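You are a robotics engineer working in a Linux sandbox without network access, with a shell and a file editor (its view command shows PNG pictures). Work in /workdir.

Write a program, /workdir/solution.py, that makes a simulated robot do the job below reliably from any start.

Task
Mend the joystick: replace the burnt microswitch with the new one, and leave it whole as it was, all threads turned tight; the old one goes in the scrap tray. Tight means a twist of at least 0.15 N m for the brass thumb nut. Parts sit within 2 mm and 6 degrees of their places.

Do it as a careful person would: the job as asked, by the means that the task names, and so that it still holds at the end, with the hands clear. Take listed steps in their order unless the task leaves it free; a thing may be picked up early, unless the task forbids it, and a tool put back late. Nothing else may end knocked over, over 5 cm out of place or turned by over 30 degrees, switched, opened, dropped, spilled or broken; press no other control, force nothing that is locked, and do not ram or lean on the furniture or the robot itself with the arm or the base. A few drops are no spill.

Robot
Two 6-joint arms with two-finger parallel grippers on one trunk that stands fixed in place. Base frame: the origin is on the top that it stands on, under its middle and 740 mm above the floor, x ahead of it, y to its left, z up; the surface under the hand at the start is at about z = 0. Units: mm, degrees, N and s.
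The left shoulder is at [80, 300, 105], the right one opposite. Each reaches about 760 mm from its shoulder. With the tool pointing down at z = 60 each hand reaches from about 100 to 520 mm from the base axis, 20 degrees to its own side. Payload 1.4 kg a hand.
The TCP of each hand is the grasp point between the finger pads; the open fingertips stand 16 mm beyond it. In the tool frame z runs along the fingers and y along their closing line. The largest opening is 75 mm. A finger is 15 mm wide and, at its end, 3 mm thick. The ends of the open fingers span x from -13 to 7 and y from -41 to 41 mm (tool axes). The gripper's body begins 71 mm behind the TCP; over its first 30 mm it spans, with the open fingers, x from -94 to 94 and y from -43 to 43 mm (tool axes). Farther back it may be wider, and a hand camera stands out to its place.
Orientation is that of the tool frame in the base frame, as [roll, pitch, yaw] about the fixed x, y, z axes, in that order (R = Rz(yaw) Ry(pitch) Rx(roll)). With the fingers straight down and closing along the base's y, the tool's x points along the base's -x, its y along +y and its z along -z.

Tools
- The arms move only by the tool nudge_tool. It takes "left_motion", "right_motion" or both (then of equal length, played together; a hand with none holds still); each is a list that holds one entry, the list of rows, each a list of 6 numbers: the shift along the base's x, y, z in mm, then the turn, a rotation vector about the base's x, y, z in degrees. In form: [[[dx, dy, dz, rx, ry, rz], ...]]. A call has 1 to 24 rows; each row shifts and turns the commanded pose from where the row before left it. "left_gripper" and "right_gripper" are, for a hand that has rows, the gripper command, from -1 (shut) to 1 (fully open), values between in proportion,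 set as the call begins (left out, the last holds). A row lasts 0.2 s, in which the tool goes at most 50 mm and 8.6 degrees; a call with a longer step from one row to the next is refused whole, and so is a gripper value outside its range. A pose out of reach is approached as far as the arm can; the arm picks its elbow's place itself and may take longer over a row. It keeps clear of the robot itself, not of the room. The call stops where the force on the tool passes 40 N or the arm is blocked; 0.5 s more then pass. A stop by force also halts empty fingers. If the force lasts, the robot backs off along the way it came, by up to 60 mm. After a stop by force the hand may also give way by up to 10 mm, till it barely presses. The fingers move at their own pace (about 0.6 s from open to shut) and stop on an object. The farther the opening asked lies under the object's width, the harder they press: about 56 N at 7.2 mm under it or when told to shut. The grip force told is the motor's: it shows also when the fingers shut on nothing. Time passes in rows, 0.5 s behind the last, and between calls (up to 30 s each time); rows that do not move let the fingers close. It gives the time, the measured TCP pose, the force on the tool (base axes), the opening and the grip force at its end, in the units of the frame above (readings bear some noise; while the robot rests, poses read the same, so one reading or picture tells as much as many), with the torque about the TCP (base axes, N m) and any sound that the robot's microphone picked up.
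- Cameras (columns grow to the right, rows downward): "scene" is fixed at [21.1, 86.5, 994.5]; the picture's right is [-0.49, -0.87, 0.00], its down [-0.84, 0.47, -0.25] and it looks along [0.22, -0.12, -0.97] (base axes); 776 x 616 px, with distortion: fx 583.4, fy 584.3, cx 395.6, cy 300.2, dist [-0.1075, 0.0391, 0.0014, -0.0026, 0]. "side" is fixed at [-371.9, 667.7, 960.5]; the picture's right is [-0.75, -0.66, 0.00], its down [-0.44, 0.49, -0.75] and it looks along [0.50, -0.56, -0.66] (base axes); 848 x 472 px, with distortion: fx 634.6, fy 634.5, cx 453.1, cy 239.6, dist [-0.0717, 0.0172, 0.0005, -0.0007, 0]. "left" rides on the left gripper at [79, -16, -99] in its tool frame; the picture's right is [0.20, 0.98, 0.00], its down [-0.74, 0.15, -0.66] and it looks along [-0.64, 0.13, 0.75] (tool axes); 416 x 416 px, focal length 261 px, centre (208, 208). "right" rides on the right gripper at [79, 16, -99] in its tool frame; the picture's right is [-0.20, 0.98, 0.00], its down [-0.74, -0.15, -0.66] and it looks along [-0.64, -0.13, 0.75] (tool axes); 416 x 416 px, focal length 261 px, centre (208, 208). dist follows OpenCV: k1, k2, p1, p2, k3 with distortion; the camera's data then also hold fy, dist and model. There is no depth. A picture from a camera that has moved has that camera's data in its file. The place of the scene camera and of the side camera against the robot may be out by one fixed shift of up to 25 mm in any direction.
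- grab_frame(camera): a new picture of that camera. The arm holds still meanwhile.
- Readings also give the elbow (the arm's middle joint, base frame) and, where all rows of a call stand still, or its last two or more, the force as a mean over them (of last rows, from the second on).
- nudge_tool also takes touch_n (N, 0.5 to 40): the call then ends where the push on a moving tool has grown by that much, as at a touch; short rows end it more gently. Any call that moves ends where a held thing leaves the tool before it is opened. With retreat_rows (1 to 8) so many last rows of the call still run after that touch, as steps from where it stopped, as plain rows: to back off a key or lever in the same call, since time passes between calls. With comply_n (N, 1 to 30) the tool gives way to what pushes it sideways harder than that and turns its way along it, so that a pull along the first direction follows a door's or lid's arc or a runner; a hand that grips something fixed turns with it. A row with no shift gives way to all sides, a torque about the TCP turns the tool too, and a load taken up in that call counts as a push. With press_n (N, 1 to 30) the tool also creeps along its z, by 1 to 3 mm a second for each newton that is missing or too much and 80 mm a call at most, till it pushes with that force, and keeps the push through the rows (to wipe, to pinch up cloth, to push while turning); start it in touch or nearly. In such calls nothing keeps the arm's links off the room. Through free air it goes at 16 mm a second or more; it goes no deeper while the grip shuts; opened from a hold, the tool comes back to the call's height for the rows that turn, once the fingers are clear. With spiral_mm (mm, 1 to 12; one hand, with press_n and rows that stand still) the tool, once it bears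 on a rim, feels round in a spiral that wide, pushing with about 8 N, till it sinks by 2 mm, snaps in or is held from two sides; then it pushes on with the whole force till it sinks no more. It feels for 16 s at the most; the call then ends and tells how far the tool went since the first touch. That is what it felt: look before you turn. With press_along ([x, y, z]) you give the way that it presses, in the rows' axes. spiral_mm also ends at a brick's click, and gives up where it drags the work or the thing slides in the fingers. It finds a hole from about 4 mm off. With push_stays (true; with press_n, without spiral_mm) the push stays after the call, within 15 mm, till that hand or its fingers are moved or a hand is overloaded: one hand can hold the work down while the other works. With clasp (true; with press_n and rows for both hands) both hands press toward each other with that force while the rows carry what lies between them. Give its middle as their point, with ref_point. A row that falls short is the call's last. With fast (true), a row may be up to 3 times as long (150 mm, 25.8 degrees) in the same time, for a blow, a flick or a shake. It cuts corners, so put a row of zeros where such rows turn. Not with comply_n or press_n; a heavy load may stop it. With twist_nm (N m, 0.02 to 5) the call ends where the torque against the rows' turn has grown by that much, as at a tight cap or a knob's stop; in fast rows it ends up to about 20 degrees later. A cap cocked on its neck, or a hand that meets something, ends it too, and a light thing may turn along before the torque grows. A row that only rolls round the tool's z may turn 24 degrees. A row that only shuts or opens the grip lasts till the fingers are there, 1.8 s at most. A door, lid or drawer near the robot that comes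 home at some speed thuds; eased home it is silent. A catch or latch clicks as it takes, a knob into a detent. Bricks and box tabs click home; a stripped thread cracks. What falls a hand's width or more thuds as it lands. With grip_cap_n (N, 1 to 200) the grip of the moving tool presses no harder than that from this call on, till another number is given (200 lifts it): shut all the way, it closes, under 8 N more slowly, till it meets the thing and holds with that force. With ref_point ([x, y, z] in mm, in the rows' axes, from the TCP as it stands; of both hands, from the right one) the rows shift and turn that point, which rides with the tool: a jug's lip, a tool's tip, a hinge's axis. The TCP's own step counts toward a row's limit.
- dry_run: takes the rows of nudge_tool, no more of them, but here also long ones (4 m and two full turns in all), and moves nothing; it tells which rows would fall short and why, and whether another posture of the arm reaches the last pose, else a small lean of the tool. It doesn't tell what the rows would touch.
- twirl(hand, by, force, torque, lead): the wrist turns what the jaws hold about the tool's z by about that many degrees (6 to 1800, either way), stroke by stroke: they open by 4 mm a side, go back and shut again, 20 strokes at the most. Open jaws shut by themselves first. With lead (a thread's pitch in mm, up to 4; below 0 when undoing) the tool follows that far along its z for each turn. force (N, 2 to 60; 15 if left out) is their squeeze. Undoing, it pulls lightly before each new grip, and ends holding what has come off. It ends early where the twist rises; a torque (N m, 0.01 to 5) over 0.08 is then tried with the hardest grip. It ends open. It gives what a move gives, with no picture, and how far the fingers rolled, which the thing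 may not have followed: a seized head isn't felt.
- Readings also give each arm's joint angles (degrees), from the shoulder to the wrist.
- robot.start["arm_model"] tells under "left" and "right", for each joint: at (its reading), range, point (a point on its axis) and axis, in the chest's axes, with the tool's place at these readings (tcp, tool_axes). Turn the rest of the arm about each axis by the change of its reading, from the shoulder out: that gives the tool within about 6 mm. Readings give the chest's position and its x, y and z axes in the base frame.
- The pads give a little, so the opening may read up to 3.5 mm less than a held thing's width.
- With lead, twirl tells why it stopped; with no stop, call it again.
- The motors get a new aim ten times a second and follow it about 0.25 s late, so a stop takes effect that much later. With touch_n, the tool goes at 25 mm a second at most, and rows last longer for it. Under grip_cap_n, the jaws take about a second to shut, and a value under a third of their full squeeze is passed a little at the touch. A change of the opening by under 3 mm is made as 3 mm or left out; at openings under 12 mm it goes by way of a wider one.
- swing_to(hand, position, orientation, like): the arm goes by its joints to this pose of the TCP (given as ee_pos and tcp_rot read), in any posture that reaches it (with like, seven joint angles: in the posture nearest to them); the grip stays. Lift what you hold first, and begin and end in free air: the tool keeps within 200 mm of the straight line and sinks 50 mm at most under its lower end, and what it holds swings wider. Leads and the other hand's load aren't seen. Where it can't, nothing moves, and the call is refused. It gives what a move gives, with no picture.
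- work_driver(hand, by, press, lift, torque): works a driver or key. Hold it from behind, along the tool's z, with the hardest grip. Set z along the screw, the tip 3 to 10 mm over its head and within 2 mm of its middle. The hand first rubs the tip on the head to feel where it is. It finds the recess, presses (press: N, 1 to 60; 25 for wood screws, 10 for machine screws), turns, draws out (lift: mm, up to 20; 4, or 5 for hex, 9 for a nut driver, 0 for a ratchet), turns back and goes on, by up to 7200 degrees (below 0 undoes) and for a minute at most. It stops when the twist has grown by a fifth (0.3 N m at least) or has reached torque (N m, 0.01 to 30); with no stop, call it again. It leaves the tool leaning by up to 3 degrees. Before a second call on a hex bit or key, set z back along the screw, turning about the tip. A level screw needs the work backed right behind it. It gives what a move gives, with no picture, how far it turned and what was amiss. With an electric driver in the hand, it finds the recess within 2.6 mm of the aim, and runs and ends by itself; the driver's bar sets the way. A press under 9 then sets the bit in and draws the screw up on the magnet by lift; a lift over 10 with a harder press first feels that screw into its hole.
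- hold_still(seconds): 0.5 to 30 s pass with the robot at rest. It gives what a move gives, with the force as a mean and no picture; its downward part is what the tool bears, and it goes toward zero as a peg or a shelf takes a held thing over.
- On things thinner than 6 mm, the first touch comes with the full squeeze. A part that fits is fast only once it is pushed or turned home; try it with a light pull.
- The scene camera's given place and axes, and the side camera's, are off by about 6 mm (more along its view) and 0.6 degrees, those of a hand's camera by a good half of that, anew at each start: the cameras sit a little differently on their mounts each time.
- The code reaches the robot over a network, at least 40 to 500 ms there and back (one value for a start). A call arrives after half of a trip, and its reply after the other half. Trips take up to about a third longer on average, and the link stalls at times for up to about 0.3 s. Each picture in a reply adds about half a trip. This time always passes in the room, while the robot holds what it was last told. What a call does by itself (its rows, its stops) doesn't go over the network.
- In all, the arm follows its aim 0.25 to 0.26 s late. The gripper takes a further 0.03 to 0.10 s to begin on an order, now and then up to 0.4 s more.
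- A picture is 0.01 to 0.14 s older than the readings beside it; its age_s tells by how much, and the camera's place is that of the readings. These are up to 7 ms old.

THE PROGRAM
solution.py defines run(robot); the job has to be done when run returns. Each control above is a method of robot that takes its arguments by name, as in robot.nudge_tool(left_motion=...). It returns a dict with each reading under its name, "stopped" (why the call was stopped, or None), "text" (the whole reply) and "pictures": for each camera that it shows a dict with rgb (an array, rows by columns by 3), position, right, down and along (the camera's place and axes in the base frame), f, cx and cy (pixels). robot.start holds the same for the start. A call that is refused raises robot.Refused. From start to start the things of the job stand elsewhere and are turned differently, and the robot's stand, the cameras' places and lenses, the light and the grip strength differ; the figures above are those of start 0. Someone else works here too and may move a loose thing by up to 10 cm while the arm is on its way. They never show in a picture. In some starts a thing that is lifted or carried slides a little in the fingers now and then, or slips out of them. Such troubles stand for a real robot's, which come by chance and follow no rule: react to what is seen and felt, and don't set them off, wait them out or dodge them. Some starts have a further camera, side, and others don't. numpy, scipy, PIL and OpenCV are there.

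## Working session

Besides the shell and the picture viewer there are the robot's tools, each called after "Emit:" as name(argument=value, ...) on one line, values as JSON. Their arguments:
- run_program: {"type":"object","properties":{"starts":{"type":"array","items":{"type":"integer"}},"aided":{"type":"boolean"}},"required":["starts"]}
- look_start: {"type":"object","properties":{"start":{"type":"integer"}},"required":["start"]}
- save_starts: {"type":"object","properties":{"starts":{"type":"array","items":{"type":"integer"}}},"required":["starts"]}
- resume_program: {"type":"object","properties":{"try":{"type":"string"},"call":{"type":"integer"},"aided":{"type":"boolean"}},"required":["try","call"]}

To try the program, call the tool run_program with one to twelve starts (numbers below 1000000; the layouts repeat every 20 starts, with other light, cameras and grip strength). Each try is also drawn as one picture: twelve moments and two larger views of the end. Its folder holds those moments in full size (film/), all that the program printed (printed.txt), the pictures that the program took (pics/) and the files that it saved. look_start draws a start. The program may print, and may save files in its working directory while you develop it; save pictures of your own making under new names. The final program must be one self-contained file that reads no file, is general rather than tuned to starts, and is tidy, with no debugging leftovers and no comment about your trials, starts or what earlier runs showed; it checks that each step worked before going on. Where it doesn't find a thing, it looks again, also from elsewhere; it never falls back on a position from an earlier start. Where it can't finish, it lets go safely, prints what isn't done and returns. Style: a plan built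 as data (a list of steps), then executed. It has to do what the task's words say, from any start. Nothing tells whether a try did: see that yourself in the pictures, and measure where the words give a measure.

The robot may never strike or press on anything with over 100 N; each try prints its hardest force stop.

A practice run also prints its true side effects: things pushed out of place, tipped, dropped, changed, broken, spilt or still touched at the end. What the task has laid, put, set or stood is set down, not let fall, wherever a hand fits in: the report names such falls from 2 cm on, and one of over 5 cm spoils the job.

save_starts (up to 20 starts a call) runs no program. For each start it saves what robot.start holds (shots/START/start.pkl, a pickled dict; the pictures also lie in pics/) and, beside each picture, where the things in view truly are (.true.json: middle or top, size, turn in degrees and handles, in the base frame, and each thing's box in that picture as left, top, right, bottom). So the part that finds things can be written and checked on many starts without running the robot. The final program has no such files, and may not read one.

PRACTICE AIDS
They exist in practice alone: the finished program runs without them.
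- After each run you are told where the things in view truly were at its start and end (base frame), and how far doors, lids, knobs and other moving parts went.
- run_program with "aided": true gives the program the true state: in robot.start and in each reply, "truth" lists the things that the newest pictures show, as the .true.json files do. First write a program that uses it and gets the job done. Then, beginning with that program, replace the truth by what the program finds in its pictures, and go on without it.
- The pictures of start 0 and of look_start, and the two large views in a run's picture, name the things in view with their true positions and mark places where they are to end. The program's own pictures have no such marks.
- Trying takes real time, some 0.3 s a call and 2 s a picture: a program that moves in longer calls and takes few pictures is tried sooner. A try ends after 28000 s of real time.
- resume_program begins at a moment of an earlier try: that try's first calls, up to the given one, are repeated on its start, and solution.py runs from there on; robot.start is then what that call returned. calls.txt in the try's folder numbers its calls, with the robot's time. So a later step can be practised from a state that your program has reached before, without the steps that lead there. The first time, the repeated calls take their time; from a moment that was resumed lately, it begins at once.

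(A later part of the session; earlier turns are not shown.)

```bash
cd /workdir; grep -E "RESULT|Trouble|CRASH|spot" runs/020_start60/dev.txt | cut -c1-220 | head -60; echo ----; tail -30 runs/020_start50/dev.txt | cut -c1-220; wc -l dev/*.py
```

```text
    spot #6 survey left joystick []
    spot #6 survey right joystick []
    spot #6 survey left scrap tray []
    spot #6 survey right scrap tray [('0.56', 244, -225, 10, -90, '0.64', 0, '')]
    spot #6 survey left new switch [('0.73', 198, 151, 10, 59, '0.85', 0, ''), ('0.44', 57, -6, 14, 159, '0.54', 90, ''), ('0.30', 194, 160, 24, 157, '0.56', -90, '')]
    spot #6 survey right new switch [('0.43', 505, -301, 14, -72, '0.59', 90, ''), ('0.38', 525, -306, 0, -4, '0.48', 0, '')]
    spot #9 find left joystick []
    spot #12 find right joystick []
    spot #15 find left joystick [('0.75', 249, -14, 10, 0, '0.78', 0, '')]
    spot #18 close_look right joystick [('0.67', 254, -10, 10, 0, '0.72', 0, '')]
    spot #20 close_look right scrap tray [('0.58', 242, -228, 10, -89, '0.66', 0, '')]
    spot #23 close_look left new switch [('0.73', 195, 151, 10, 58, '0.82', 0, ''), ('0.55', 172, 187, 14, 89, '0.67', 90, ''), ('0.41', 207, -81, 14, -166, '0.68', 90, '')]
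    spot #49 find left new switch [('0.58', 265, 108, 24, -178, '0.78', 90, ''), ('0.38', 192, -215, 24, 58, '0.52', 90, ''), ('0.34', 194, -232, 14, 52, '0.47', 90, '')]
    spot #51 close_look left new switch [('0.47', 263, 109, 24, -178, '0.74', 90, ''), ('0.40', 211, -24, 97, -162, '0.63', -90, 'A84'), ('0.36', 204, -99, 10, 22, '0.58', 180, '')]
RESULT new switch expected 90 [258. 109.  24.] found 90 [263. 109.  24.] False [('micros', [257.0, 110.0, 24.0], -166.0, 90), ('burnt ', [222.0, -10.0, 93.0], 90.0, 0)]
    spot #86 find left new switch [('0.65', 175, 264, 14, -88, '0.84', 90, ''), ('0.52', 269, 93, 20, -41, '0.74', 180, ''), ('0.38', 202, -244, 14, 102, '0.58', 90, '')]
    spot #88 close_look left new switch [('0.49', 144, 371, 10, -68, '0.54', 180, ''), ('0.37', 130, 361, 14, -167, '0.44', -90, ''), ('0.29', 151, 356, 10, -77, '0.42', 180, '')]
    spot #90 close_look left new switch [('0.60', 267, 94, 20, -44, '0.76', 180, ''), ('0.40', 221, -29, 100, -132, '0.58', -90, 'A93')]
RESULT new switch expected 180 [265.  95.  20.] found 180 [267.  94.  20.] False [('micros', [264.0, 96.0, 15.0], -43.0, 180), ('burnt ', [222.0, -10.0, 93.0], 90.0, 0)]
Trouble: the fingers missed the new switch
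    spot #105 find left new switch [('0.55', 176, 249, 20, 92, '0.66', 180, ''), ('0.51', 268, 93, 20, -42, '0.78', 180, ''), ('0.48', 179, 249, 0, -88, '0.61', 0, '')]
    spot #107 close_look left new switch [('0.54', 267, 93, 20, 150, '0.75', 180, ''), ('0.47', 147, 370, 10, -71, '0.50', 180, ''), ('0.36', 151, 354, 10, -73, '0.47', 180, '')]
    spot #109 close_look left new switch [('0.58', 266, 93, 20, -43, '0.81', 180, ''), ('0.47', 42, -19, 10, -106, '0.56', 180, ''), ('0.36', 29, 34, 0, 144, '0.50', 0, '')]
    spot #143 find left new switch [('0.68', 274, 95, 24, 48, '0.79', -90, ''), ('0.66', 176, 264, 14, 95, '0.85', -90, ''), ('0.52', 176, 245, 14, -91, '0.69', -90, '')]
    spot #145 close_look left new switch [('0.73', 271, 97, 24, 46, '0.89', -90, ''), ('0.48', 216, -40, 98, 161, '0.66', -90, 'A87'), ('0.21', 207, 6, 105, 176, '0.43', 180, 'A176')]
RESULT new switch expected -90 [269.  98.  24.] found -90 [271.  97.  24.] False [('micros', [265.0, 96.0, 24.0], -149.0, 90), ('burnt ', [222.0, -10.0, 93.0], 90.0, 0)]
    spot #186 find left new switch [('0.65', 267, 88, 10, 93, '0.81', 0, ''), ('0.53', 172, 253, 24, -89, '0.72', 90, ''), ('0.52', 181, 248, 0, 91, '0.66', 0, '')]
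    spot #188 close_look left new switch [('0.67', 266, 90, 10, 90, '0.84', 0, ''), ('0.44', 224, -37, 99, 70, '0.61', 90, 'A90'), ('0.23', 257, 91, 24, 1, '0.50', 90, '')]
RESULT new switch expected 0 [266.  92.  10.] found 0 [266.  89.  10.] False [('micros', [263.0, 92.0, 15.0], 90.0, 0), ('burnt ', [222.0, -10.0, 93.0], 90.0, 0)]
    spot #206 find left new switch [('0.51', 176, 263, 14, -86, '0.74', 90, ''), ('0.45', 172, 243, 24, -93, '0.63', -90, ''), ('0.38', 270, 82, 24, -134, '0.65', -90, '')]
    spot #208 close_look left new switch [('0.54', 280, 80, 24, -94, '0.74', -90, ''), ('0.45', 143, 375, 10, -68, '0.55', 180, '')]
    spot #210 close_look left new switch [('0.52', 33, -31, 14, 130, '0.54', -90, ''), ('0.44', 30, -46, 14, 96, '0.55', 90, ''), ('0.21', 41, 19, 0, 24, '0.47', 0, '')]
    spot #213 find right new switch [('0.43', 71, 202, 10, -172, '0.68', 180, ''), ('0.30', 73, 185, 14, -34, '0.43', 90, '')]
Trouble: the right arm was stopped on its way
Trouble: the right arm was stopped on its way
Trouble: the right arm was stopped on its way
RESULT new switch expected -90 [262.  89.  24.] found -90 [ 71. 202.  10.] True [('micros', [265.0, 93.0, 24.0], 94.0, 90), ('micros', [274.0, -10.0, 93.0], -90.0, 0), ('burnt ', [222.0, -10.0, 93.0], 90.0, 0)]
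    spot #263 find left new switch [('0.54', 259, 105, 20, -180, '0.81', 180, ''), ('0.38', 193, -216, 24, 66, '0.56', 90, ''), ('0.38', 203, -231, 14, -67, '0.61', -90, '')]
    spot #265 close_look left new switch [('0.62', 258, 105, 20, 180, '0.76', 180, ''), ('0.28', 211, 14, 95, -173, '0.45', 180, 'A176')]
RESULT new switch expected 180 [254. 107.  20.] found 180 [258. 105.  20.] False [('micros', [256.0, 109.0, 15.0], -180.0, 180), ('burnt ', [222.0, -10.0, 93.0], 90.0, 0)]
    spot #301 find left new switch [('0.47', 176, 250, 10, -90, '0.63', 0, ''), ('0.44', 278, 89, 24, -134, '0.72', 90, ''), ('0.40', 177, 239, 24, -130, '0.54', 90, '')]
    spot #303 close_look left new switch [('0.46', 147, 372, 10, -71, '0.57', 180, ''), ('0.42', 152, 355, 10, -71, '0.51', 180, ''), ('0.30', 225, 43, 99, 0, '0.61', 180, 'A176')]
    spot #305 close_look left new switch [('0.58', 271, 94, 24, -134, '0.78', 90, ''), ('0.48', 223, -42, 99, 30, '0.63', 90, 'A95'), ('0.25', 198, 50, 14, 174, '0.51', 90, '')]
RESULT new switch expected 90 [269.  96.  24.] found 90 [271.  94.  24.] False [('micros', [266.0, 93.0, 24.0], -88.0, 90), ('burnt ', [222.0, -10.0, 93.0], 90.0, 0)]
    spot #346 find left new switch [('0.64', 260, 105, 10, -1, '0.79', 0, ''), ('0.25', 254, 116, 24, -88, '0.53', 90, ''), ('0.21', 229, -167, 10, 0, '0.43', 0, '')]
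    spot #348 close_look left new switch [('0.60', 259, 106, 10, 1, '0.76', 0, ''), ('0.21', 247, 106, 24, 7, '0.47', 90, '')]
RESULT new switch expected 0 [254. 108.  10.] found 0 [258. 106.  10.] False [('micros', [256.0, 110.0, 15.0], 0.0, 0), ('burnt ', [222.0, -10.0, 93.0], 90.0, 0)]
----
    go #21 right [  13. -132.  175.] -254 miss [ 0.15  1.52 -1.26  0.27 -0.03 -0.5 ] t 52.4
    spot #22 close_look right new switch [('0.66', -52, 50, 10, 73, '0.77', 180, ''), ('0.59', -40, -7, 14, 21, '0.74', -90, ''), ('0.40', -49, 34, 14, 121, '0.52', 90, '')]
CRASH Traceback (most recent call last):
  File "<string>", line 91, in run
  File "<string>", line 13, in _run
  File "/tmp/allsrc.py", line 1693, in survey
    if not (sighting and self.close_look(thing, sighting)):
                         ~~~~~~~~~~~~~~~^^^^^^^^^^^^^^^^^
  File "<string>", line 46, in g
  File "/tmp/allsrc.py", line 1364, in close_look
    hand = next((hand for hand in sorted(self.hands, key=lambda hand: hand.distance(top))
                 if self.over(hand, top, hand.bearing(top) + hand.side * turn, height, opening=75)), None)
  File "/tmp/allsrc.py", line 1365, in <genexpr>
    if self.over(hand, top, hand.bearing(top) + hand.side * turn, height, opening=75)), None)
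       ~~~~~~~~~^^^^^^^^^^^^^^^^^^^^^^^^^^^^^^^^^^^^^^^^^^^^^^^^^^^^^^^^^^^^^^^^^^^^^
  File "/tmp/allsrc.py", line 1354, in over
    self.travel(hand, T, opening, give=25)
    ~~~~~~~~~~~^^^^^^^^^^^^^^^^^^^^^^^^^^^
  File "/tmp/allsrc.py", line 1133, in travel
    self.go(hand, goal, opening, give)
    ~~~~~~~^^^^^^^^^^^^^^^^^^^^^^^^^^^
  File "<string>", line 46, in g
  File "/tmp/allsrc.py", line 1141, in go
    if hand.sweep(self.route(hand, goal, max(hand.width, opening or 0), give), opening=opening):
                  ~~~~~~~~~~^^^^^^^^^^^^^^^^^^^^^^^^^^^^^^^^^^^^^^^^^^^^^^^^^
  File "/tmp/allsrc.py", line 1127, in route
    raise Trouble(f"no clear way for the {hand.name} arm")
<run_path>.Trouble: no clear way for the right arm

END 52.4 22 cpu 17.661986051
    72 dev/a_geom.py
   128 dev/b_shape.py
   211 dev/c_vision.py
   172 dev/d_parts.py
    47 dev/e_arm.py
   280 dev/f_hand.py
   235 dev/g_bench.py
   260 dev/h_finder.py
   246 dev/i_carry.py
   337 dev/j_mend.py
    49 dev/k_plan.py
    41 dev/x_base.py
  2078 total
```

```bash
cd /workdir; cat tools/e3.py; cat tools/xp.py
```

```text
exec(open('/workdir/tools/xp.py').read())
def tries(b,f,*a):
    for i in range(3):
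        try: return f(*a)
        except Trouble as e: print('Trouble:',e); b.recover()
def turn(b,L,part,ends,key):
    tries(b,b.turn_over,part,ends)
    P,rest=part.place,part.rest
    tries(b,b.find,part)
    print('RESULT',part.name,'expected',rest,P[:3,3].round(),'found',part.rest,part.place[:3,3].round(),part.lost,last_truth(L,key))
    if part.lost or part.rest!=rest: part.rest=rest; part.hand_to(None,P,(2,2,.1,.1,.1,3))
def _run(L):
    b=Mender(L); n=start_number(); b.survey(); kind=n//20%3
    if kind==0:
        s=b.named('new switch')
        for ends in ([(90,-10)],[(180,-10)],[(-90,-10)],[(0,-10)],[(-90,10)],[(180,10)],[(90,10)],[(0,10)]): turn(b,L,s,ends,'microswitch')
    if kind==1:
        s=b.named('left nut'); tries(b,b.unscrew,s)
        for ends in ([(90,-10)],[(180,-10)],[(-90,-10)],[(0,-10)],[(-90,10)],[(180,10)],[(90,10)],[(0,10)]): turn(b,L,s,ends,'brass')
    if kind==2:
        for k in ('left nut','right nut'): tries(b,b.unscrew,b.named(k))
        g=b.named('dust guard')
        for i in range(3): tries(b,b.park,g); tries(b,b.mount,g)
        for k in ('dust guard','gate plate','link board'): tries(b,b.park,b.named(k))
        for k in ('link board','dust guard'):
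            for ends in ([(180,66),(180,-66)],[(0,66),(0,-66)]): turn(b,L,b.named(k),ends,k[:4])
# experiment harness: exec'd by solution.py during development
import glob,sys,pickle,json,time,os,builtins,traceback,copy
exec(open('/workdir/tools/ld.py').read())
_out=open('dev.txt','w')
def print(*a,**k): builtins.print(*a,**k,file=_out,flush=True)
class Log:
    def __init__(s,robot): s.r=robot; s.first=s.start=robot.start; s.Refused=robot.Refused; s.log=[]; s.verbose=False
    def __getattr__(s,n):
        if n.startswith('__'): raise AttributeError(n)
        def f(**k):
            r=getattr(s.r,n)(**k); s.log.append((n,k,r))
            ex=[l for l in r['text'].split('\n') if not any(l.startswith(p) for p in ['left_','right_','time','chest','taken','left joints','right joints'])]
            if n!='grab_frame' and (r['stopped'] or n!='nudge_tool' or s.verbose or ex): print('   #%d'%len(s.log),n,{a:b for a,b in k.items() if 'motion' not in a},r['stopped'],ex,r.get('time_s'))
            return r
        return f
    def save(s): pickle.dump((s.start,s.log),open('log.pkl','wb')); pickle.dump(SHOTS,open('shots.pkl','wb'))
def last_truth(L,*names):
    for n,k,r in L.log[::-1]:
        if 'truth' in r: return [(t['name'][:6],t['centre'],t['yaw'],t['tilt']) for t in r['truth'] if 'tilt' in t and any(a in t['name'] for a in names)]
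SHOTS=[]; CUR={}
def state(b):
    return copy.deepcopy(dict(hands=[{k:v for k,v in h.__dict__.items() if k not in('chain','robot','held','belief','reply')} for h in b.hands],doubt=b.belief.doubt,
        things=[(t.name,[k for k,v in globals().items() if v is t.kind and k.isupper()],t.place,t.bearer and t.bearer.name,t.lost,t.seat,{k:v for k,v in t.__dict__.items() if k not in('belief','name','kind','shape','place','bearer','lost','seat','span')}) for t in b.things]))
def restore(b,st):
    for h,d in zip(b.hands,st['hands']): h.__dict__.update(copy.deepcopy(d)); h.held=None
    for k,(name,kind,place,bearer,lost,seat,extra) in enumerate(copy.deepcopy(st['things'])):
        if name.startswith('room') and not isinstance(kind,list) and place is not None: place=place@flat(-248,0)
        kind=globals()[kind[0]] if isinstance(kind,list) else [BOARD,BEYOND][kind[2]>20]
        if k>=len(b.things): b.add(name,kind)
        t=b.things[k]; t.kind,t.shape,t.place,t.lost,t.seat=kind,kind.shape,place,lost,seat; t.__dict__.update(extra)
        t.bearer=next((x for x in b.hands+b.things if x.name==bearer),None)
        if isinstance(t.bearer,Hand): t.bearer.held=t
    b.belief.doubt=st['doubt'].copy()
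def keep(b,tag):
    L=b.hands[0].robot; n=len(L.log)+CUR.get('offset',0)
    pickle.dump(dict(state=state(b),start=L.first,call=n),open(f'state_{n}.pkl','wb')); print('KEPT',tag,'call',n)
def resume(L,cls,path):
    st=pickle.load(open(path,'rb')); L.first=L.start=st['start']; CUR['offset']=st['call']; b=CUR['b']=cls(L); restore(b,st['state'])
    for h in b.hands: h.reply=L.r.start
    return b
def wrapm(cls,name,before=None,after=None):
    if not hasattr(cls,name): return
    f=getattr(cls,name)
    def g(self,*a,**k):
        if before: before(self,*a,**k)
        r=f(self,*a,**k)
        if after: after(r,self,*a,**k)
        return r
    setattr(cls,name,g)
def num(h): return '#%d'%len(h.robot.log)
def where():
    return '/'.join(f.name for f in traceback.extract_stack() if f.filename=='/tmp/allsrc.py' and f.name not in('look','match','<genexpr>','watch','run','work','attempt'))
def _look(r,h):
    if 'b' in CUR: SHOTS.append(dict(tag=where(),n=len(h.robot.log),hand=h.name,state=state(CUR['b'])))
wrapm(Hand,'look',after=_look)
def _match(r,b,h,pic,group,doubt):
    if 'rate' not in where(): print('    fit',num(h),where().split('/')[-1],group[0].name,'%.2f %d'%(r.share,r.amount),r.step if r.good else 'BAD')
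wrapm(Bench,'match',after=_match)
wrapm(Finder,'spot',after=lambda r,b,h,p,t: print('    spot',num(h),where().split('/')[-1],h.name,t.name,[('%.2f'%s.agrees,*s.T[:3,3].round().astype(int).tolist(),round(yaw_of(s.T)),'%.2f'%s.found.share,int(s.rest),'A%d'%tilt_of(s.T) if s.aslant else '') for s in r[:3]]))
def report(h,T,tag): print('   ',tag,num(h),'miss',gap(h.true_pose(),T),'F',h.force,'w',h.width,h.squeeze,'t',h.reply.get('time_s'))
wrapm(Hand,'line',after=lambda r,h,T,*a,**k: report(h,T,where().split('/')[-1] if 'settle' not in where() else 'trim'))
wrapm(Hand,'jaws',after=lambda r,h,o,**k: print('    jaws',num(h),o,h.width,h.squeeze,h.force))
wrapm(Bench,'go',after=lambda r,b,h,T,*a: print('    go',num(h),h.name,T[:3,3].round(),round(heading(T)),'miss',gap(h.true_pose(),T),'t',h.reply.get('time_s')))
wrapm(Mender,'stroke',after=lambda r,b,h,nut,s,e,*a,**k: print('    stroke',num(h),round(s),round(e),a,k,'miss',gap(h.true_pose(),b.on_nut(nut,e)),'F',h.force,'M',h.reply[h.name+'_ft_torque'][2],'w',h.width,h.squeeze,'h %.2f'%(nut.place[2,3]-NUT_SEAT),'t',h.reply.get('time_s')))
for _n in ('turn_over','pick','set_down','park','mount','scrap','unscrew','start_nut','screw_on','tighten','identify','close_look'):
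    def _b(b,p,*a,_n=_n,**k): print('==',_n,p.name,num(b.hands[0]),*[x.name if isinstance(x,Hand) else (x[:3,3].round(1),round(yaw_of(x))) for x in a if isinstance(x,(Hand,np.ndarray))])
    wrapm(Mender,_n,before=_b)
def place_from_truth(b,n):
    tr=list({(t['name'],t['centre'][2]<50):t for f in glob.glob(f'/workdir/shots/{n%20}/pics/*.true.json') for t in json.load(open(f))['things'] if 'centre' in t}.values())
    c=[t['centre'] for t in tr if t['name']=='dust guard'][0]
    b.joystick.hand_to(None,flat(c[0],c[1],10),(1,1,.1,.1,.1,.5)); b.board.hand_to(None,flat(c[0]+72,c[1])); b.beyond.hand_to(None,b.board.place)
    for t in tr:
        if t['name']=='scrap tray': b.tray.hand_to(None,flat(*t['centre'][:2],10,t['yaw']),(2,2,.1,.1,.1,1))
        if t['name']=='microswitch' and t['centre'][2]<50: b.named('new switch').hand_to(None,flat(*t['centre'][:2],t['centre'][2]-5,t['yaw']),(3,3,.1,.1,.1,2))
    if b.tray.lost: b.tray.hand_to(None,flat(c[0]-8,c[1]-215,10),(2,2,.1,.1,.1,1))
def start_number(): return int(os.getcwd().split('start')[-1])

wrapm(Mender,'__init__',after=lambda r,b,*a: CUR.__setitem__('b',b))
wrapm(Hand,'come_down',after=lambda r,h,T: report(h,T,'come_down'))
wrapm(Mender,'check_hold',before=lambda b,h,n: 'tighten' in where() and 'stroke' not in where() and print('    twist',num(h),h.twist,h.squeeze,h.width))
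wrapm(Mender,'work_down',after=lambda r,b,h,*a: print('    WORK',r,num(h)))
def _sink(r,b,h,T,short): print('    SINK',r,short)
wrapm(Carrier,'sink',after=_sink)
_attempt=attempt
def attempt(m,skill,name,troubles):
    L=m.hands[0].robot; print('STEP',skill,name,num(m.hands[0]),'t',L.log[-1][2].get('time_s') if L.log else 0)
    return _attempt(m,skill,name,troubles)
_run=run
def run(robot):
    L=Log(robot)
    try: _run(L)
    except Exception: print('CRASH',traceback.format_exc())
    finally:
        L.save(); print('END',max(r.get('time_s',0) for n,k,r in L.log),len(L.log),'cpu',time.process_time())
```

```bash
cd /workdir; ls -la --time-style=full-iso runs/ | tail -12; for d in runs/020*; do echo $d; ls -la --time-style=full-iso $d | head -20; done; ls -la --time-style=full-iso solution.py tools/e3.py dev/
```

```text
drwxr-xr-x  4 agent agent 4096 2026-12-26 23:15:54.488796045 +0000 017_start32
drwxr-xr-x  4 agent agent 4096 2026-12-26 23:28:21.428827550 +0000 017_start33
drwxr-xr-x  4 agent agent 4096 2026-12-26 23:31:24.388835267 +0000 017_start39
drwxr-xr-x  4 agent agent 4096 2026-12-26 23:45:10.000870089 +0000 018_start2
drwxr-xr-x  4 agent agent 4096 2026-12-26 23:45:04.248869847 +0000 018_start22
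drwxr-xr-x  4 agent agent 4096 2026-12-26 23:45:23.452870657 +0000 018_start24
drwxr-xr-x  4 agent agent 4096 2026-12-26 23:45:07.900870001 +0000 018_start4
drwxr-xr-x  4 agent agent 4096 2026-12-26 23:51:52.892887083 +0000 019_start2
drwxr-xr-x  4 agent agent 4096 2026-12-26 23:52:35.448888878 +0000 019_start3
drwxr-xr-x  4 agent agent 4096 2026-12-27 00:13:34.190326628 +0000 020_start29
drwxr-xr-x  4 agent agent 4096 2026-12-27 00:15:08.280945938 +0000 020_start50
drwxr-xr-x  4 agent agent 4096 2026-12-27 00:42:05.917014167 +0000 020_start60
runs/020_start29
total 32
drwxr-xr-x  4 agent agent 4096 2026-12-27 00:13:34.190326628 +0000 .
drwxr-xr-x 74 agent agent 4096 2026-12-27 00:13:34.600941987 +0000 ..
drwxr-xr-x  2 agent agent 4096 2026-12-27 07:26:43.865527669 +0000 .link
-rw-r--r--  1 agent agent 9562 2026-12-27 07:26:43.846038170 +0000 dev.txt
drwxr-xr-x  2 agent agent 4096 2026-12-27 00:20:23.093158568 +0000 pics
-rw-r--r--  1 agent agent    0 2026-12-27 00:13:33.803261191 +0000 printed.txt
-rw-r--r--  1 agent agent   42 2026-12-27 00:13:33.296821839 +0000 solution.py
runs/020_start50
total 11196
drwxr-xr-x  4 agent agent    4096 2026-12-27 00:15:08.280945938 +0000 .
drwxr-xr-x 74 agent agent    4096 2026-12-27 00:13:34.600941987 +0000 ..
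-rw-r--r--  1 agent agent     447 1970-01-01 00:00:00.000000000 +0000 calls.txt
-rw-r--r--  1 agent agent    3803 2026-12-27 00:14:59.236932108 +0000 dev.txt
drwxr-xr-x  2 agent agent    4096 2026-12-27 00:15:08.276945938 +0000 film
-rw-r--r--  1 agent agent 1148018 1970-01-01 00:00:00.000000000 +0000 film.png
-rw-r--r--  1 agent agent 8957704 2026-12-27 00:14:59.232945556 +0000 log.pkl
drwxr-xr-x  2 agent agent    4096 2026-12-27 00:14:54.337278483 +0000 pics
-rw-r--r--  1 agent agent       0 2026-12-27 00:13:33.488941940 +0000 printed.txt
-rw-r--r--  1 agent agent 1326933 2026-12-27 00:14:59.236932108 +0000 shots.pkl
-rw-r--r--  1 agent agent      42 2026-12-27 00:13:32.962593890 +0000 solution.py
runs/020_start60
total 73832
drwxr-xr-x  4 agent agent     4096 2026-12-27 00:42:05.917014167 +0000 .
drwxr-xr-x 74 agent agent     4096 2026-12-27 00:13:34.600941987 +0000 ..
-rw-r--r--  1 agent agent     7845 1970-01-01 00:00:00.000000000 +0000 calls.txt
-rw-r--r--  1 agent agent    37354 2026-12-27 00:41:36.625012932 +0000 dev.txt
drwxr-xr-x  2 agent agent     4096 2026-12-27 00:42:05.869014165 +0000 film
-rw-r--r--  1 agent agent  1280923 1970-01-01 00:00:00.000000000 +0000 film.png
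-rw-r--r--  1 agent agent 60130426 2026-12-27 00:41:36.597012930 +0000 log.pkl
drwxr-xr-x  2 agent agent    12288 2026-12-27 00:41:32.163547607 +0000 pics
-rw-r--r--  1 agent agent        0 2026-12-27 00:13:35.121988824 +0000 printed.txt
-rw-r--r--  1 agent agent 14103635 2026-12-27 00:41:36.625012932 +0000 shots.pkl
-rw-r--r--  1 agent agent       42 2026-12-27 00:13:34.606845926 +0000 solution.py
-rw-r--r-- 1 agent agent   42 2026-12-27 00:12:25.495114283 +0000 solution.py
-rw-r--r-- 1 agent agent 1395 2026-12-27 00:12:25.495114283 +0000 tools/e3.py

dev/:
total 136
drwxr-xr-x  2 agent agent  4096 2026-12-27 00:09:35.360505254 +0000 .
drwxr-xr-x 13 agent agent  4096 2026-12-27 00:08:28.364929070 +0000 ..
-rw-r--r--  1 agent agent  1647 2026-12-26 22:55:51.702142429 +0000 a_geom.py
-rw-r--r--  1 agent agent  6093 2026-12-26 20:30:30.799176558 +0000 b_shape.py
-rw-r--r--  1 agent agent 11579 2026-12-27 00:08:28.424979348 +0000 c_vision.py
-rw-r--r--  1 agent agent  8728 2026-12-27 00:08:28.423976857 +0000 d_parts.py
-rw-r--r--  1 agent agent  1820 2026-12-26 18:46:26.800114119 +0000 e_arm.py
-rw-r--r--  1 agent agent 13505 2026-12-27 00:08:28.424624697 +0000 f_hand.py
-rw-r--r--  1 agent agent 11390 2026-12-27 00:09:35.349127596 +0000 g_bench.py
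-rw-r--r--  1 agent agent 15581 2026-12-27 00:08:28.432929073 +0000 h_finder.py
-rw-r--r--  1 agent agent 12918 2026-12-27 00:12:25.490587300 +0000 i_carry.py
-rw-r--r--  1 agent agent 16671 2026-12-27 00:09:35.352518308 +0000 j_mend.py
-rw-r--r--  1 agent agent  2012 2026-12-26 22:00:32.433350875 +0000 k_plan.py
-rw-r--r--  1 agent agent  2461 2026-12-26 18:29:42.716999079 +0000 x_base.py
```

```bash
cd /workdir; cat dev/a_geom.py dev/b_shape.py dev/c_vision.py
```

```text
from dataclasses import dataclass
from itertools import islice, product

import cv2
import numpy as np
from scipy.linalg import block_diag
from scipy.ndimage import gaussian_filter1d
from scipy.spatial.transform import Rotation

HANDS = ("left", "right")


# ---------------------------------------------------------------- poses (4 x 4; mm, degrees)

def pose(p=(0, 0, 0), turn=(0, 0, 0)):
    T = np.eye(4)
    T[:3, :3] = cv2.Rodrigues(np.radians(np.asarray(turn, float)))[0]
    T[:3, 3] = p
    return T


def flat(x, y, z=0.0, yaw=0.0):
    return pose((x, y, z), (0, 0, yaw))


def inv(T):
    U = np.eye(4)
    U[:3, :3] = T[:3, :3].T
    U[:3, 3] = -T[:3, :3].T @ T[:3, 3]
    return U


def apply(T, points):
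    return np.asarray(points, float) @ T[:3, :3].T + T[:3, 3]


def gap(A, B):
    """Shift and turn, in the outer frame's axes, that take pose B to pose A."""
    turn = Rotation.from_matrix(A[:3, :3] @ B[:3, :3].T).as_rotvec(degrees=True)
    return np.r_[A[:3, 3] - B[:3, 3], turn]


def moved(T, step):
    """The pose after a shift and a turn about its own origin, in the outer frame's axes."""
    step = np.r_[step, np.zeros(6 - len(step))]
    U = pose(turn=step[3:]) @ T
    U[:3, 3] = T[:3, 3] + step[:3]
    return U


def raised(T, height):
    return moved(T, (0, 0, height))


def yaw_of(T):
    return np.degrees(np.arctan2(T[1, 0], T[0, 0]))


def tilt_of(T):
    return np.degrees(np.arccos(np.clip(T[2, 2], -1, 1)))


def wrap(angle, period=360.0):
    return (angle + period / 2) % period - period / 2


def unit(v):
    return v / (np.linalg.norm(v, axis=-1, keepdims=True) + 1e-12)


norm = np.linalg.norm

# ---------------------------------------------------------------- shapes

# Surface colours: hue, hue tolerance, least and most saturation, least and most brightness.
COLOURS = {
    "any": (0, 1e4, -1, 2, -1, 9),
    "grey": (0, 1e4, -1, 0.35, 0.06, 9),
    "white": (0, 1e4, -1, 0.30, 0.30, 9),
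    "black": (0, 1e4, -1, 0.30, -1, 0.35),
    "red": (3, 12, 0.25, 2, 0.05, 9),
    "yellow": (50, 12, 0.30, 2, 0.10, 9),
    "brass": (44, 18, 0.15, 2, 0.10, 9),
    "green": (145, 28, 0.22, 2, 0.03, 9),
    "blue": (205, 15, 0.20, 2, 0.10, 9),
    "orange": (24, 10, 0.50, 2, 0.15, 9),
    "brown": (17, 14, 0.40, 2, -1, 0.50),
}
COLOUR = {name: k for k, name in enumerate(COLOURS)}
COLOUR_TABLE = np.array(list(COLOURS.values()), float)
SHARP, SMOOTH, MARK = range(3)
PLANES = 18
UP = np.array([0.0, 0.0, 1.0])


def rectangle(sx, sy, r=0.0, at=(0, 0), n=3):
    """Outline of a rectangle with rounded corners, anticlockwise."""
    points = []
    for k, (i, j) in enumerate(((1, 1), (-1, 1), (-1, -1), (1, -1))):
        for a in np.radians(90 * k + np.linspace(0, 90, n + 1 if r else 1)):
            points.append((i * (sx / 2 - r) + r * np.cos(a), j * (sy / 2 - r) + r * np.sin(a)))
    return np.array(points) + at


def circle(r, at=(0, 0), n=16):
    a = np.arange(n) * 2 * np.pi / n
    return r * 2 / (1 + np.cos(np.pi / n) * 0.5 + np.cos(np.pi / n) ** 0.5 * 0.5) * np.c_[np.cos(a), np.sin(a)] + at


class Shape:
    """A rigid thing as convex solids, which hide things, and short pieces of edge."""

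    def __init__(self, piece=6.0):
        self.piece = piece
        self.edge_rows, self.solid_rows = [], []
        self.corners = []

    def edge(self, a, b, n1, n2, kind=SHARP, inside="any"):
        a, b = np.asarray(a, float), np.asarray(b, float)
        n = max(1, int(norm(b - a) / self.piece + 0.513))
        for k in range(n):
            self.edge_rows.append(np.r_[a + (b - a) * (k + 0.5) / n, (b - a) / (2 * n), n1, n2, kind, COLOUR[inside]])

    def solid(self, planes, colour, corners):
        spare = np.tile([0, 0, 1, 1e6], (PLANES - len(planes), 1))
        self.solid_rows.append((np.vstack([planes, spare]), COLOUR[colour]))
        self.corners.append(np.asarray(corners, float))

    def prism(self, outline, z0, z1, colour, top=True, foot=True, sides=True):
        after = np.roll(outline, -1, axis=0)
        along = unit(after - outline)
        out = np.c_[along[:, 1], -along[:, 0], np.zeros(len(along))]
        for k, (a, b) in enumerate(zip(outline, after)):
            if top:
                self.edge((*a, z1), (*b, z1), out[k], UP)
            if foot:
                self.edge((*a, z0), (*b, z0), out[k], -UP)
            if sides:
                self.edge((*a, z0), (*a, z1), out[k], out[k - 1], SHARP if out[k] @ out[k - 1] < 0.5 else SMOOTH)
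        walls = np.c_[out, np.sum(out[:, :2] * outline, axis=1)]
        corners = [(*p, z) for p in outline for z in (z0, z1)]
        self.solid(np.vstack([[0, 0, 1, z1], [0, 0, -1, -z0], walls]), colour, corners)
        return self

    def loft(self, rings, colour):
        """A body through rings of four corners each, anticlockwise, from the lowest to the highest."""
        for k, (low, high) in enumerate(zip(rings, rings[1:])):
            out = unit(np.cross(np.roll(low, -1, axis=0) - low, high - low))
            for i in range(4):
                self.edge(low[i], high[i], out[i], out[i - 1])
                if k == len(rings) - 2:
                    self.edge(high[i], high[(i + 1) % 4], out[i], UP)
            ends = [[0, 0, 1, high[0, 2]], [0, 0, -1, -low[0, 2]]]
            self.solid(np.vstack([ends, np.c_[out, np.sum(out * low, axis=1)]]), colour, np.vstack([low, high]))
        return self

    def mark(self, outline, z, inside="any", facing=UP):
        """The rim of a hole or a label on a level face."""
        for a, b in zip(outline, np.roll(outline, -1, axis=0)):
            self.edge((*a, z), (*b, z), facing, unit(np.r_[a[1] - b[1], b[0] - a[0], 0]), MARK, inside)
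        return self

    def done(self, heart=(0, 0, 0)):
        self.heart = np.array(heart, float)
        rows = np.array(self.edge_rows).reshape(-1, 14)
        self.mid, self.half, self.n1, self.n2 = (rows[:, k:k + 3] for k in (0, 3, 6, 9))
        self.kind, self.inside = rows[:, 12].astype(int), rows[:, 13].astype(int)
        self.planes = np.array([planes for planes, _ in self.solid_rows])
        self.colours = np.array([colour for _, colour in self.solid_rows])
        centres = np.array([(c.min(0) + c.max(0)) / 2 for c in self.corners])
        self.balls = np.c_[centres, [norm(c - m, axis=1).max() for c, m in zip(self.corners, centres)]]
        return self

    def distance(self, points):
        """No point is nearer to it than this."""
        rough = norm(points[:, None] - self.balls[:, :3], axis=2).min(axis=0) - self.balls[:, 3]
        planes = self.planes[rough < 30]
        if not len(planes):
            return 30.0
        return (planes[..., :3] @ points.T - planes[..., 3:]).max(axis=1).min()

    def hit(self, origin, rays):
        """Depth, colour and face number of what each ray meets first."""
        depth, colour = np.full(len(rays), np.inf), np.zeros(len(rays), int)
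        face = np.full(len(rays), -1)
        to_ball = self.balls[:, :3] - origin
        near = np.sum(to_ball ** 2, axis=1) - (unit(rays) @ to_ball.T) ** 2 <= self.balls[:, 3] ** 2
        for k in np.flatnonzero(near.any(axis=0)):
            i = np.flatnonzero(near[:, k])
            speed = rays[i] @ self.planes[k, :, :3].T
            speed[np.abs(speed) < 1e-12] = 1e-12
            t = (self.planes[k, :, 3] - self.planes[k, :, :3] @ origin) / speed
            entries = np.where(speed < 0, t, -np.inf)
            enter, leave = entries.max(axis=1), np.where(speed > 0, t, np.inf).min(axis=1)
            first = (enter < leave) & (enter > 0) & (enter < depth[i])
            depth[i[first]], colour[i[first]] = enter[first], self.colours[k]
            face[i[first]] = k * PLANES + entries.argmax(axis=1)[first]
        return depth, colour, face


# ---------------------------------------------------------------- fitting shapes to pictures

def likeness(rgb, colour):
    """How well colours (1 is white) pass for the surface colours with these numbers, from 0 to 1."""
    rgb = np.maximum(rgb, 0).astype(np.float32)
    hsv = cv2.cvtColor(rgb.reshape(-1, 1, 3), cv2.COLOR_RGB2HSV).reshape(rgb.shape)
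    hue, spread, s0, s1, v0, v1 = np.moveaxis(COLOUR_TABLE[colour], -1, 0)
    value = hsv[..., 2]
    saturation = hsv[..., 1] * value / (value + 0.05)
    off = (np.maximum(np.abs(wrap(hsv[..., 0] - hue)) - spread, 0) / 8) ** 2
    off = off + (np.maximum(np.maximum(s0 - saturation, saturation - s1), 0) / 0.08) ** 2
    off = off + (np.maximum(np.maximum(v0 - value, value - v1), 0) / (0.03 + 0.2 * value)) ** 2
    return np.exp(-0.5 * off)


class Picture:
    """A hand camera's picture. Shapes are given to it with their poses in the camera's frame."""

    def __init__(self, data):
        self.rgb = np.ascontiguousarray(data["rgb"] / 255.0, np.float32)
        self.f = data["f"]
        self.centre = np.array([data["cx"], data["cy"]]) - 0.5
        self.size = np.array(self.rgb.shape[1::-1])
        self.read_pose = np.eye(4)
        axes = np.array([data["right"], data["down"], data["along"]]).T
        self.read_pose[:3, :3] = Rotation.from_matrix(axes).as_matrix()
        self.read_pose[:3, 3] = data["position"]

    def project(self, points):
        return points[..., :2] / np.maximum(points[..., 2:], 1.0) * self.f + self.centre

    def rays(self, pixels):
        return np.concatenate([(pixels - self.centre) / self.f, np.ones((*pixels.shape[:-1], 1))], axis=-1)

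    def grid(self, step):
        return np.stack(np.meshgrid(*(np.arange(step / 2, n, step) for n in self.size)), axis=-1)

    def within(self, pixels, margin=2):
        return np.all((pixels >= margin) & (pixels <= self.size - 1 - margin), axis=-1)

    def sample(self, pixels):
        grid = pixels.reshape(len(pixels), -1, 2).astype(np.float32)
        colours = cv2.remap(self.rgb, grid[..., 0], grid[..., 1], cv2.INTER_LINEAR, borderMode=cv2.BORDER_REPLICATE)
        return colours.reshape(*pixels.shape[:-1], 3)

    def trace(self, pixels, bodies):
        """Depth, colour, face and body number of what the pixels should show."""
        rays = self.rays(pixels)
        depth = np.full(len(rays), np.inf)
        colour, face, body = np.zeros(len(rays), int), np.full(len(rays), -1), np.full(len(rays), -1)
        for k, (shape, T) in enumerate(bodies):
            d, c, f = shape.hit(inv(T)[:3, 3], rays @ T[:3, :3])
            nearer = d < depth
            depth[nearer], colour[nearer], face[nearer], body[nearer] = d[nearer], c[nearer], f[nearer], k
        return depth, colour, face, body


class Outline:
    """The pieces of edge of some bodies that a picture should show, and the edges found near them."""

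    def __init__(self, picture, bodies, others, reach, veils=()):
        mid, half, n1, n2 = (np.vstack([getattr(s, name) @ T[:3, :3].T for s, T in bodies])
                             for name in ("mid", "half", "n1", "n2"))
        mid += np.vstack([np.tile(T[:3, 3], (len(s.mid), 1)) for s, T in bodies])
        kind, inside = (np.concatenate([getattr(s, name) for s, _ in bodies]) for name in ("kind", "inside"))
        f1, f2 = -np.sum(n1 * unit(mid), axis=1), -np.sum(n2 * unit(mid), axis=1)
        facing = np.select([kind == SHARP, kind == SMOOTH], [np.maximum(f1, f2) > 0, f1 * f2 < 0], f1 > 0.1)
        at = picture.project(mid)
        span = picture.project(mid + half) - at
        keep = np.flatnonzero(facing & (mid[:, 2] > 15) & picture.within(at, 4) & (norm(span, axis=1) > 0.4))
        across = unit(span[keep]) @ [[0, 1], [-1, 0]]
        probes = np.vstack([at[keep], at[keep] - 1.5 * across, at[keep] + 1.5 * across])
        depth, colour, face, body = (a.reshape(3, -1) for a in picture.trace(probes, [*bodies, *others]))
        z = mid[keep, 2]
        marked = kind[keep] == MARK
        seen = depth[0] > z - 1.0
        seen &= marked | (face[1] != face[2]) | (body[1] != body[2])
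        seen &= np.all((body[1:] < len(bodies)) | (depth[1:] > z - 8), axis=0)
        for shift in ((0, 0), (4, 0), (-4, 0), (0, 4)) if veils else ():
            seen &= picture.trace(at[keep] + shift, veils)[0] > z
        inward = np.sum((picture.project(mid[keep] + n2[keep]) - at[keep]) * across, axis=1) > 0
        colour[1] = np.where(marked & ~inward, inside[keep], colour[1])
        colour[2] = np.where(marked & inward, inside[keep], colour[2])
        self.index = keep = keep[seen]
        self.points, self.at, self.span, self.across = mid[keep], at[keep], span[keep], across[seen]
        self.colours = colour[1:, seen]
        crease = (self.colours[0] == self.colours[1]) & (self.colours[0] != COLOUR["any"])
        self.weight = np.minimum(norm(self.span, axis=1) / 3.0, 1.0) * np.where(crease, 0.35, 1.0)
        self.picture = picture
        if len(keep):
            self.find_edges(reach)

    def find_edges(self, reach, most=6):
        steps = np.arange(-reach - 3, reach + 3.01, 0.5)
        count = np.arange(len(self.at))[:, None]
        line = self.at[:, None] + steps[:, None] * self.across[:, None]
        band = line[:, :, None] + np.linspace(-0.8, 0.8, 5)[:, None] * self.span[:, None, None]
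        profile = self.picture.sample(band).mean(axis=2)
        slope = norm(gaussian_filter1d(profile, 1.4, axis=1, order=1), axis=2) * 2
        slope *= self.picture.within(line, 1)
        before, after = profile[:, :-8], profile[:, 8:]
        left, middle, right = slope[:, 3:-5], slope[:, 4:-4], slope[:, 5:-3]
        strength = (middle / (0.012 + 0.07 * np.maximum(before.max(axis=2), after.max(axis=2)))) ** 3
        worth = strength / (1 + strength) * ((middle > left) & (middle >= right))
        worth *= 0.1 + 0.9 * likeness(before, self.colours[0][:, None])
        worth *= 0.1 + 0.9 * likeness(after, self.colours[1][:, None])
        place = steps[4:-4] + 0.25 * (left - right) / np.minimum(left - 2 * middle + right, -1e-9)
        best = np.argsort(-worth, axis=1)[:, :most + reach // 4]
        self.worth = worth[count, best]
        self.place = np.where(self.worth > 0, place[count, best], 0.0)

    def rates(self, frame):
        """Pixels that each piece goes across itself for a shift or turn of the bodies in that frame's axes."""
        x, y, z = self.points.T
        u, v = self.across.T
        by_shift = self.picture.f * np.c_[u / z, v / z, -(u * x + v * y) / z ** 2]
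        by_turn = np.radians(np.cross(self.points - frame[:3, 3], by_shift))
        return np.c_[by_shift @ frame[:3, :3], by_turn @ frame[:3, :3]]

    def match(self, offsets, blur):
        """Score of the pieces at these offsets, with the edge that each is drawn to and how firmly."""
        near = self.worth * np.exp(-0.5 * ((self.place - offsets[..., None]) / blur) ** 2)
        total = near.sum(axis=-1)
        aim = (near * self.place).sum(axis=-1) / (total + 1e-12)
        score = np.log1p(np.minimum(total, 1.0) / 0.08) @ self.weight
        return score, aim, self.weight * total / (total + 0.08)


@dataclass
class Fit:
    """Where a frame lies in the camera's frame, and how much of the outline was found there."""
    T: np.ndarray
    share: float = 0.0
    amount: float = 0.0
    step: np.ndarray = None        # from the guess, in its own axes
    sureness: np.ndarray = None    # inverse covariance of what the picture tells about that step
    told: np.ndarray = None        # the sureness times the step that the picture alone tells
    outline: Outline = None

    @property
    def good(self):
        return self.share > 0.42 and self.amount > 4


def fit(picture, parts, guess, doubt, others=(), veils=(), evidence=0.35):
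    """Fit parts (shapes with poses in a frame) to a picture.

    guess is the frame's pose in the camera's frame; doubt is the covariance of its shift and turn in its own axes.
    """
    spread = np.linalg.cholesky(doubt + 1e-8 * np.eye(6))
    state, outline = np.zeros(6), None
    random = np.random.default_rng(0)
    for stage in range(4):
        T = guess @ pose(*np.split(spread @ state, 2))
        bodies = [(shape, T @ place) for shape, place in parts]
        outline = Outline(picture, bodies, others, 3, veils)
        if len(outline.at) < 6:
            return Fit(guess)
        rates = outline.rates(T) @ spread
        sway = np.sqrt(np.mean(np.sum(rates ** 2, axis=1)))
        starts, blurs = state[None], (0.9, 0.7, 0.6, 0.6)
        if stage == 0 or (stage == 1 and sway > 4):
            scale = 1.0 if stage == 0 else 2.5 / sway
            outline.find_edges(int(np.clip(3.5 * sway * scale + 2, 4, 48)))
            starts, blur = seek(outline, rates, state, scale, sway * scale, random, evidence)
            blurs = np.geomspace(blur, 0.8, 8)
        for blur in blurs:
            _, aim, grip = outline.match((starts - state) @ rates.T, blur)
            pull = rates.T * grip[:, None] * evidence / blur ** 2
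            starts = np.linalg.solve(pull @ rates + np.eye(6), pull @ (aim + rates @ state)[..., None])[..., 0]
        score, _, grip = outline.match((starts - state) @ rates.T, blurs[-1])
        best = np.argmax(evidence * score - 0.5 * np.sum(starts ** 2, axis=1))
        state, grip = starts[best], grip[best]
    rates = outline.rates(T)
    sureness = rates.T * grip @ rates * evidence / 0.6 ** 2
    step = spread @ state
    told = np.linalg.solve(spread.T, state) + sureness @ step
    return Fit(guess @ pose(*np.split(step, 2)), grip.sum() / outline.weight.sum(), grip.sum(), step, sureness, told, outline)


def seek(outline, rates, state, scale, sway, random, evidence):
    """The most promising of many trial states."""
    blur = float(np.clip(sway / 4, 1.0, 3.0))
    steps = np.arange(-52, 52.01, 0.5)
    near = outline.worth[:, None] * np.exp(-0.5 * ((outline.place[:, None] - steps[:, None]) / blur) ** 2)
    table = np.log1p(np.minimum(near.sum(axis=2), 1.0) / 0.08) * outline.weight[:, None]
    trials = state + scale * random.normal(size=(int(np.clip(400 * sway, 200, 4000)), 6)) * 1.2
    trials[0] = state
    cells = np.clip(np.rint(((trials - state) @ rates.T + 52) * 2).astype(int), 0, len(steps) - 1)
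    score = evidence * table[np.arange(len(table)), cells].sum(axis=1) - 0.5 * np.sum(trials ** 2, axis=1)
    return trials[np.r_[0, np.argsort(-score)[:24]]], blur


def paint(picture, bodies, others):
    """How well the pixels that the bodies should cover have their colours: for each colour (share, pixels)."""
    corners = picture.project(np.vstack([apply(T, np.vstack(shape.corners)) for shape, T in bodies]))
    low, high = (np.clip(end, 0, picture.size - 1) for end in (corners.min(axis=0), corners.max(axis=0)))
    step = max(0.7, norm(high - low) / 120)
    pixels = np.stack(np.meshgrid(*(np.arange(a, b + 0.1, step) for a, b in zip(low, high))), axis=-1).reshape(-1, 2)
    _, colour, _, body = picture.trace(pixels, [*bodies, *others])
    like, own = likeness(picture.sample(pixels), colour), (body >= 0) & (body < len(bodies))
    return {name: (like[own & (colour == k)].mean(), np.sum(own & (colour == k)) * step ** 2)
            for name, k in COLOUR.items() if name != "any" and np.any(own & (colour == k))}


def paint_share(painted):
    """One figure for all colours, in which small patches count as much as large ones."""
    shares, weights = np.array([(share, min(area / 20, 1)) for share, area in painted.values()] + [(0, 0.01)]).T
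    return shares @ weights / weights.sum()
```

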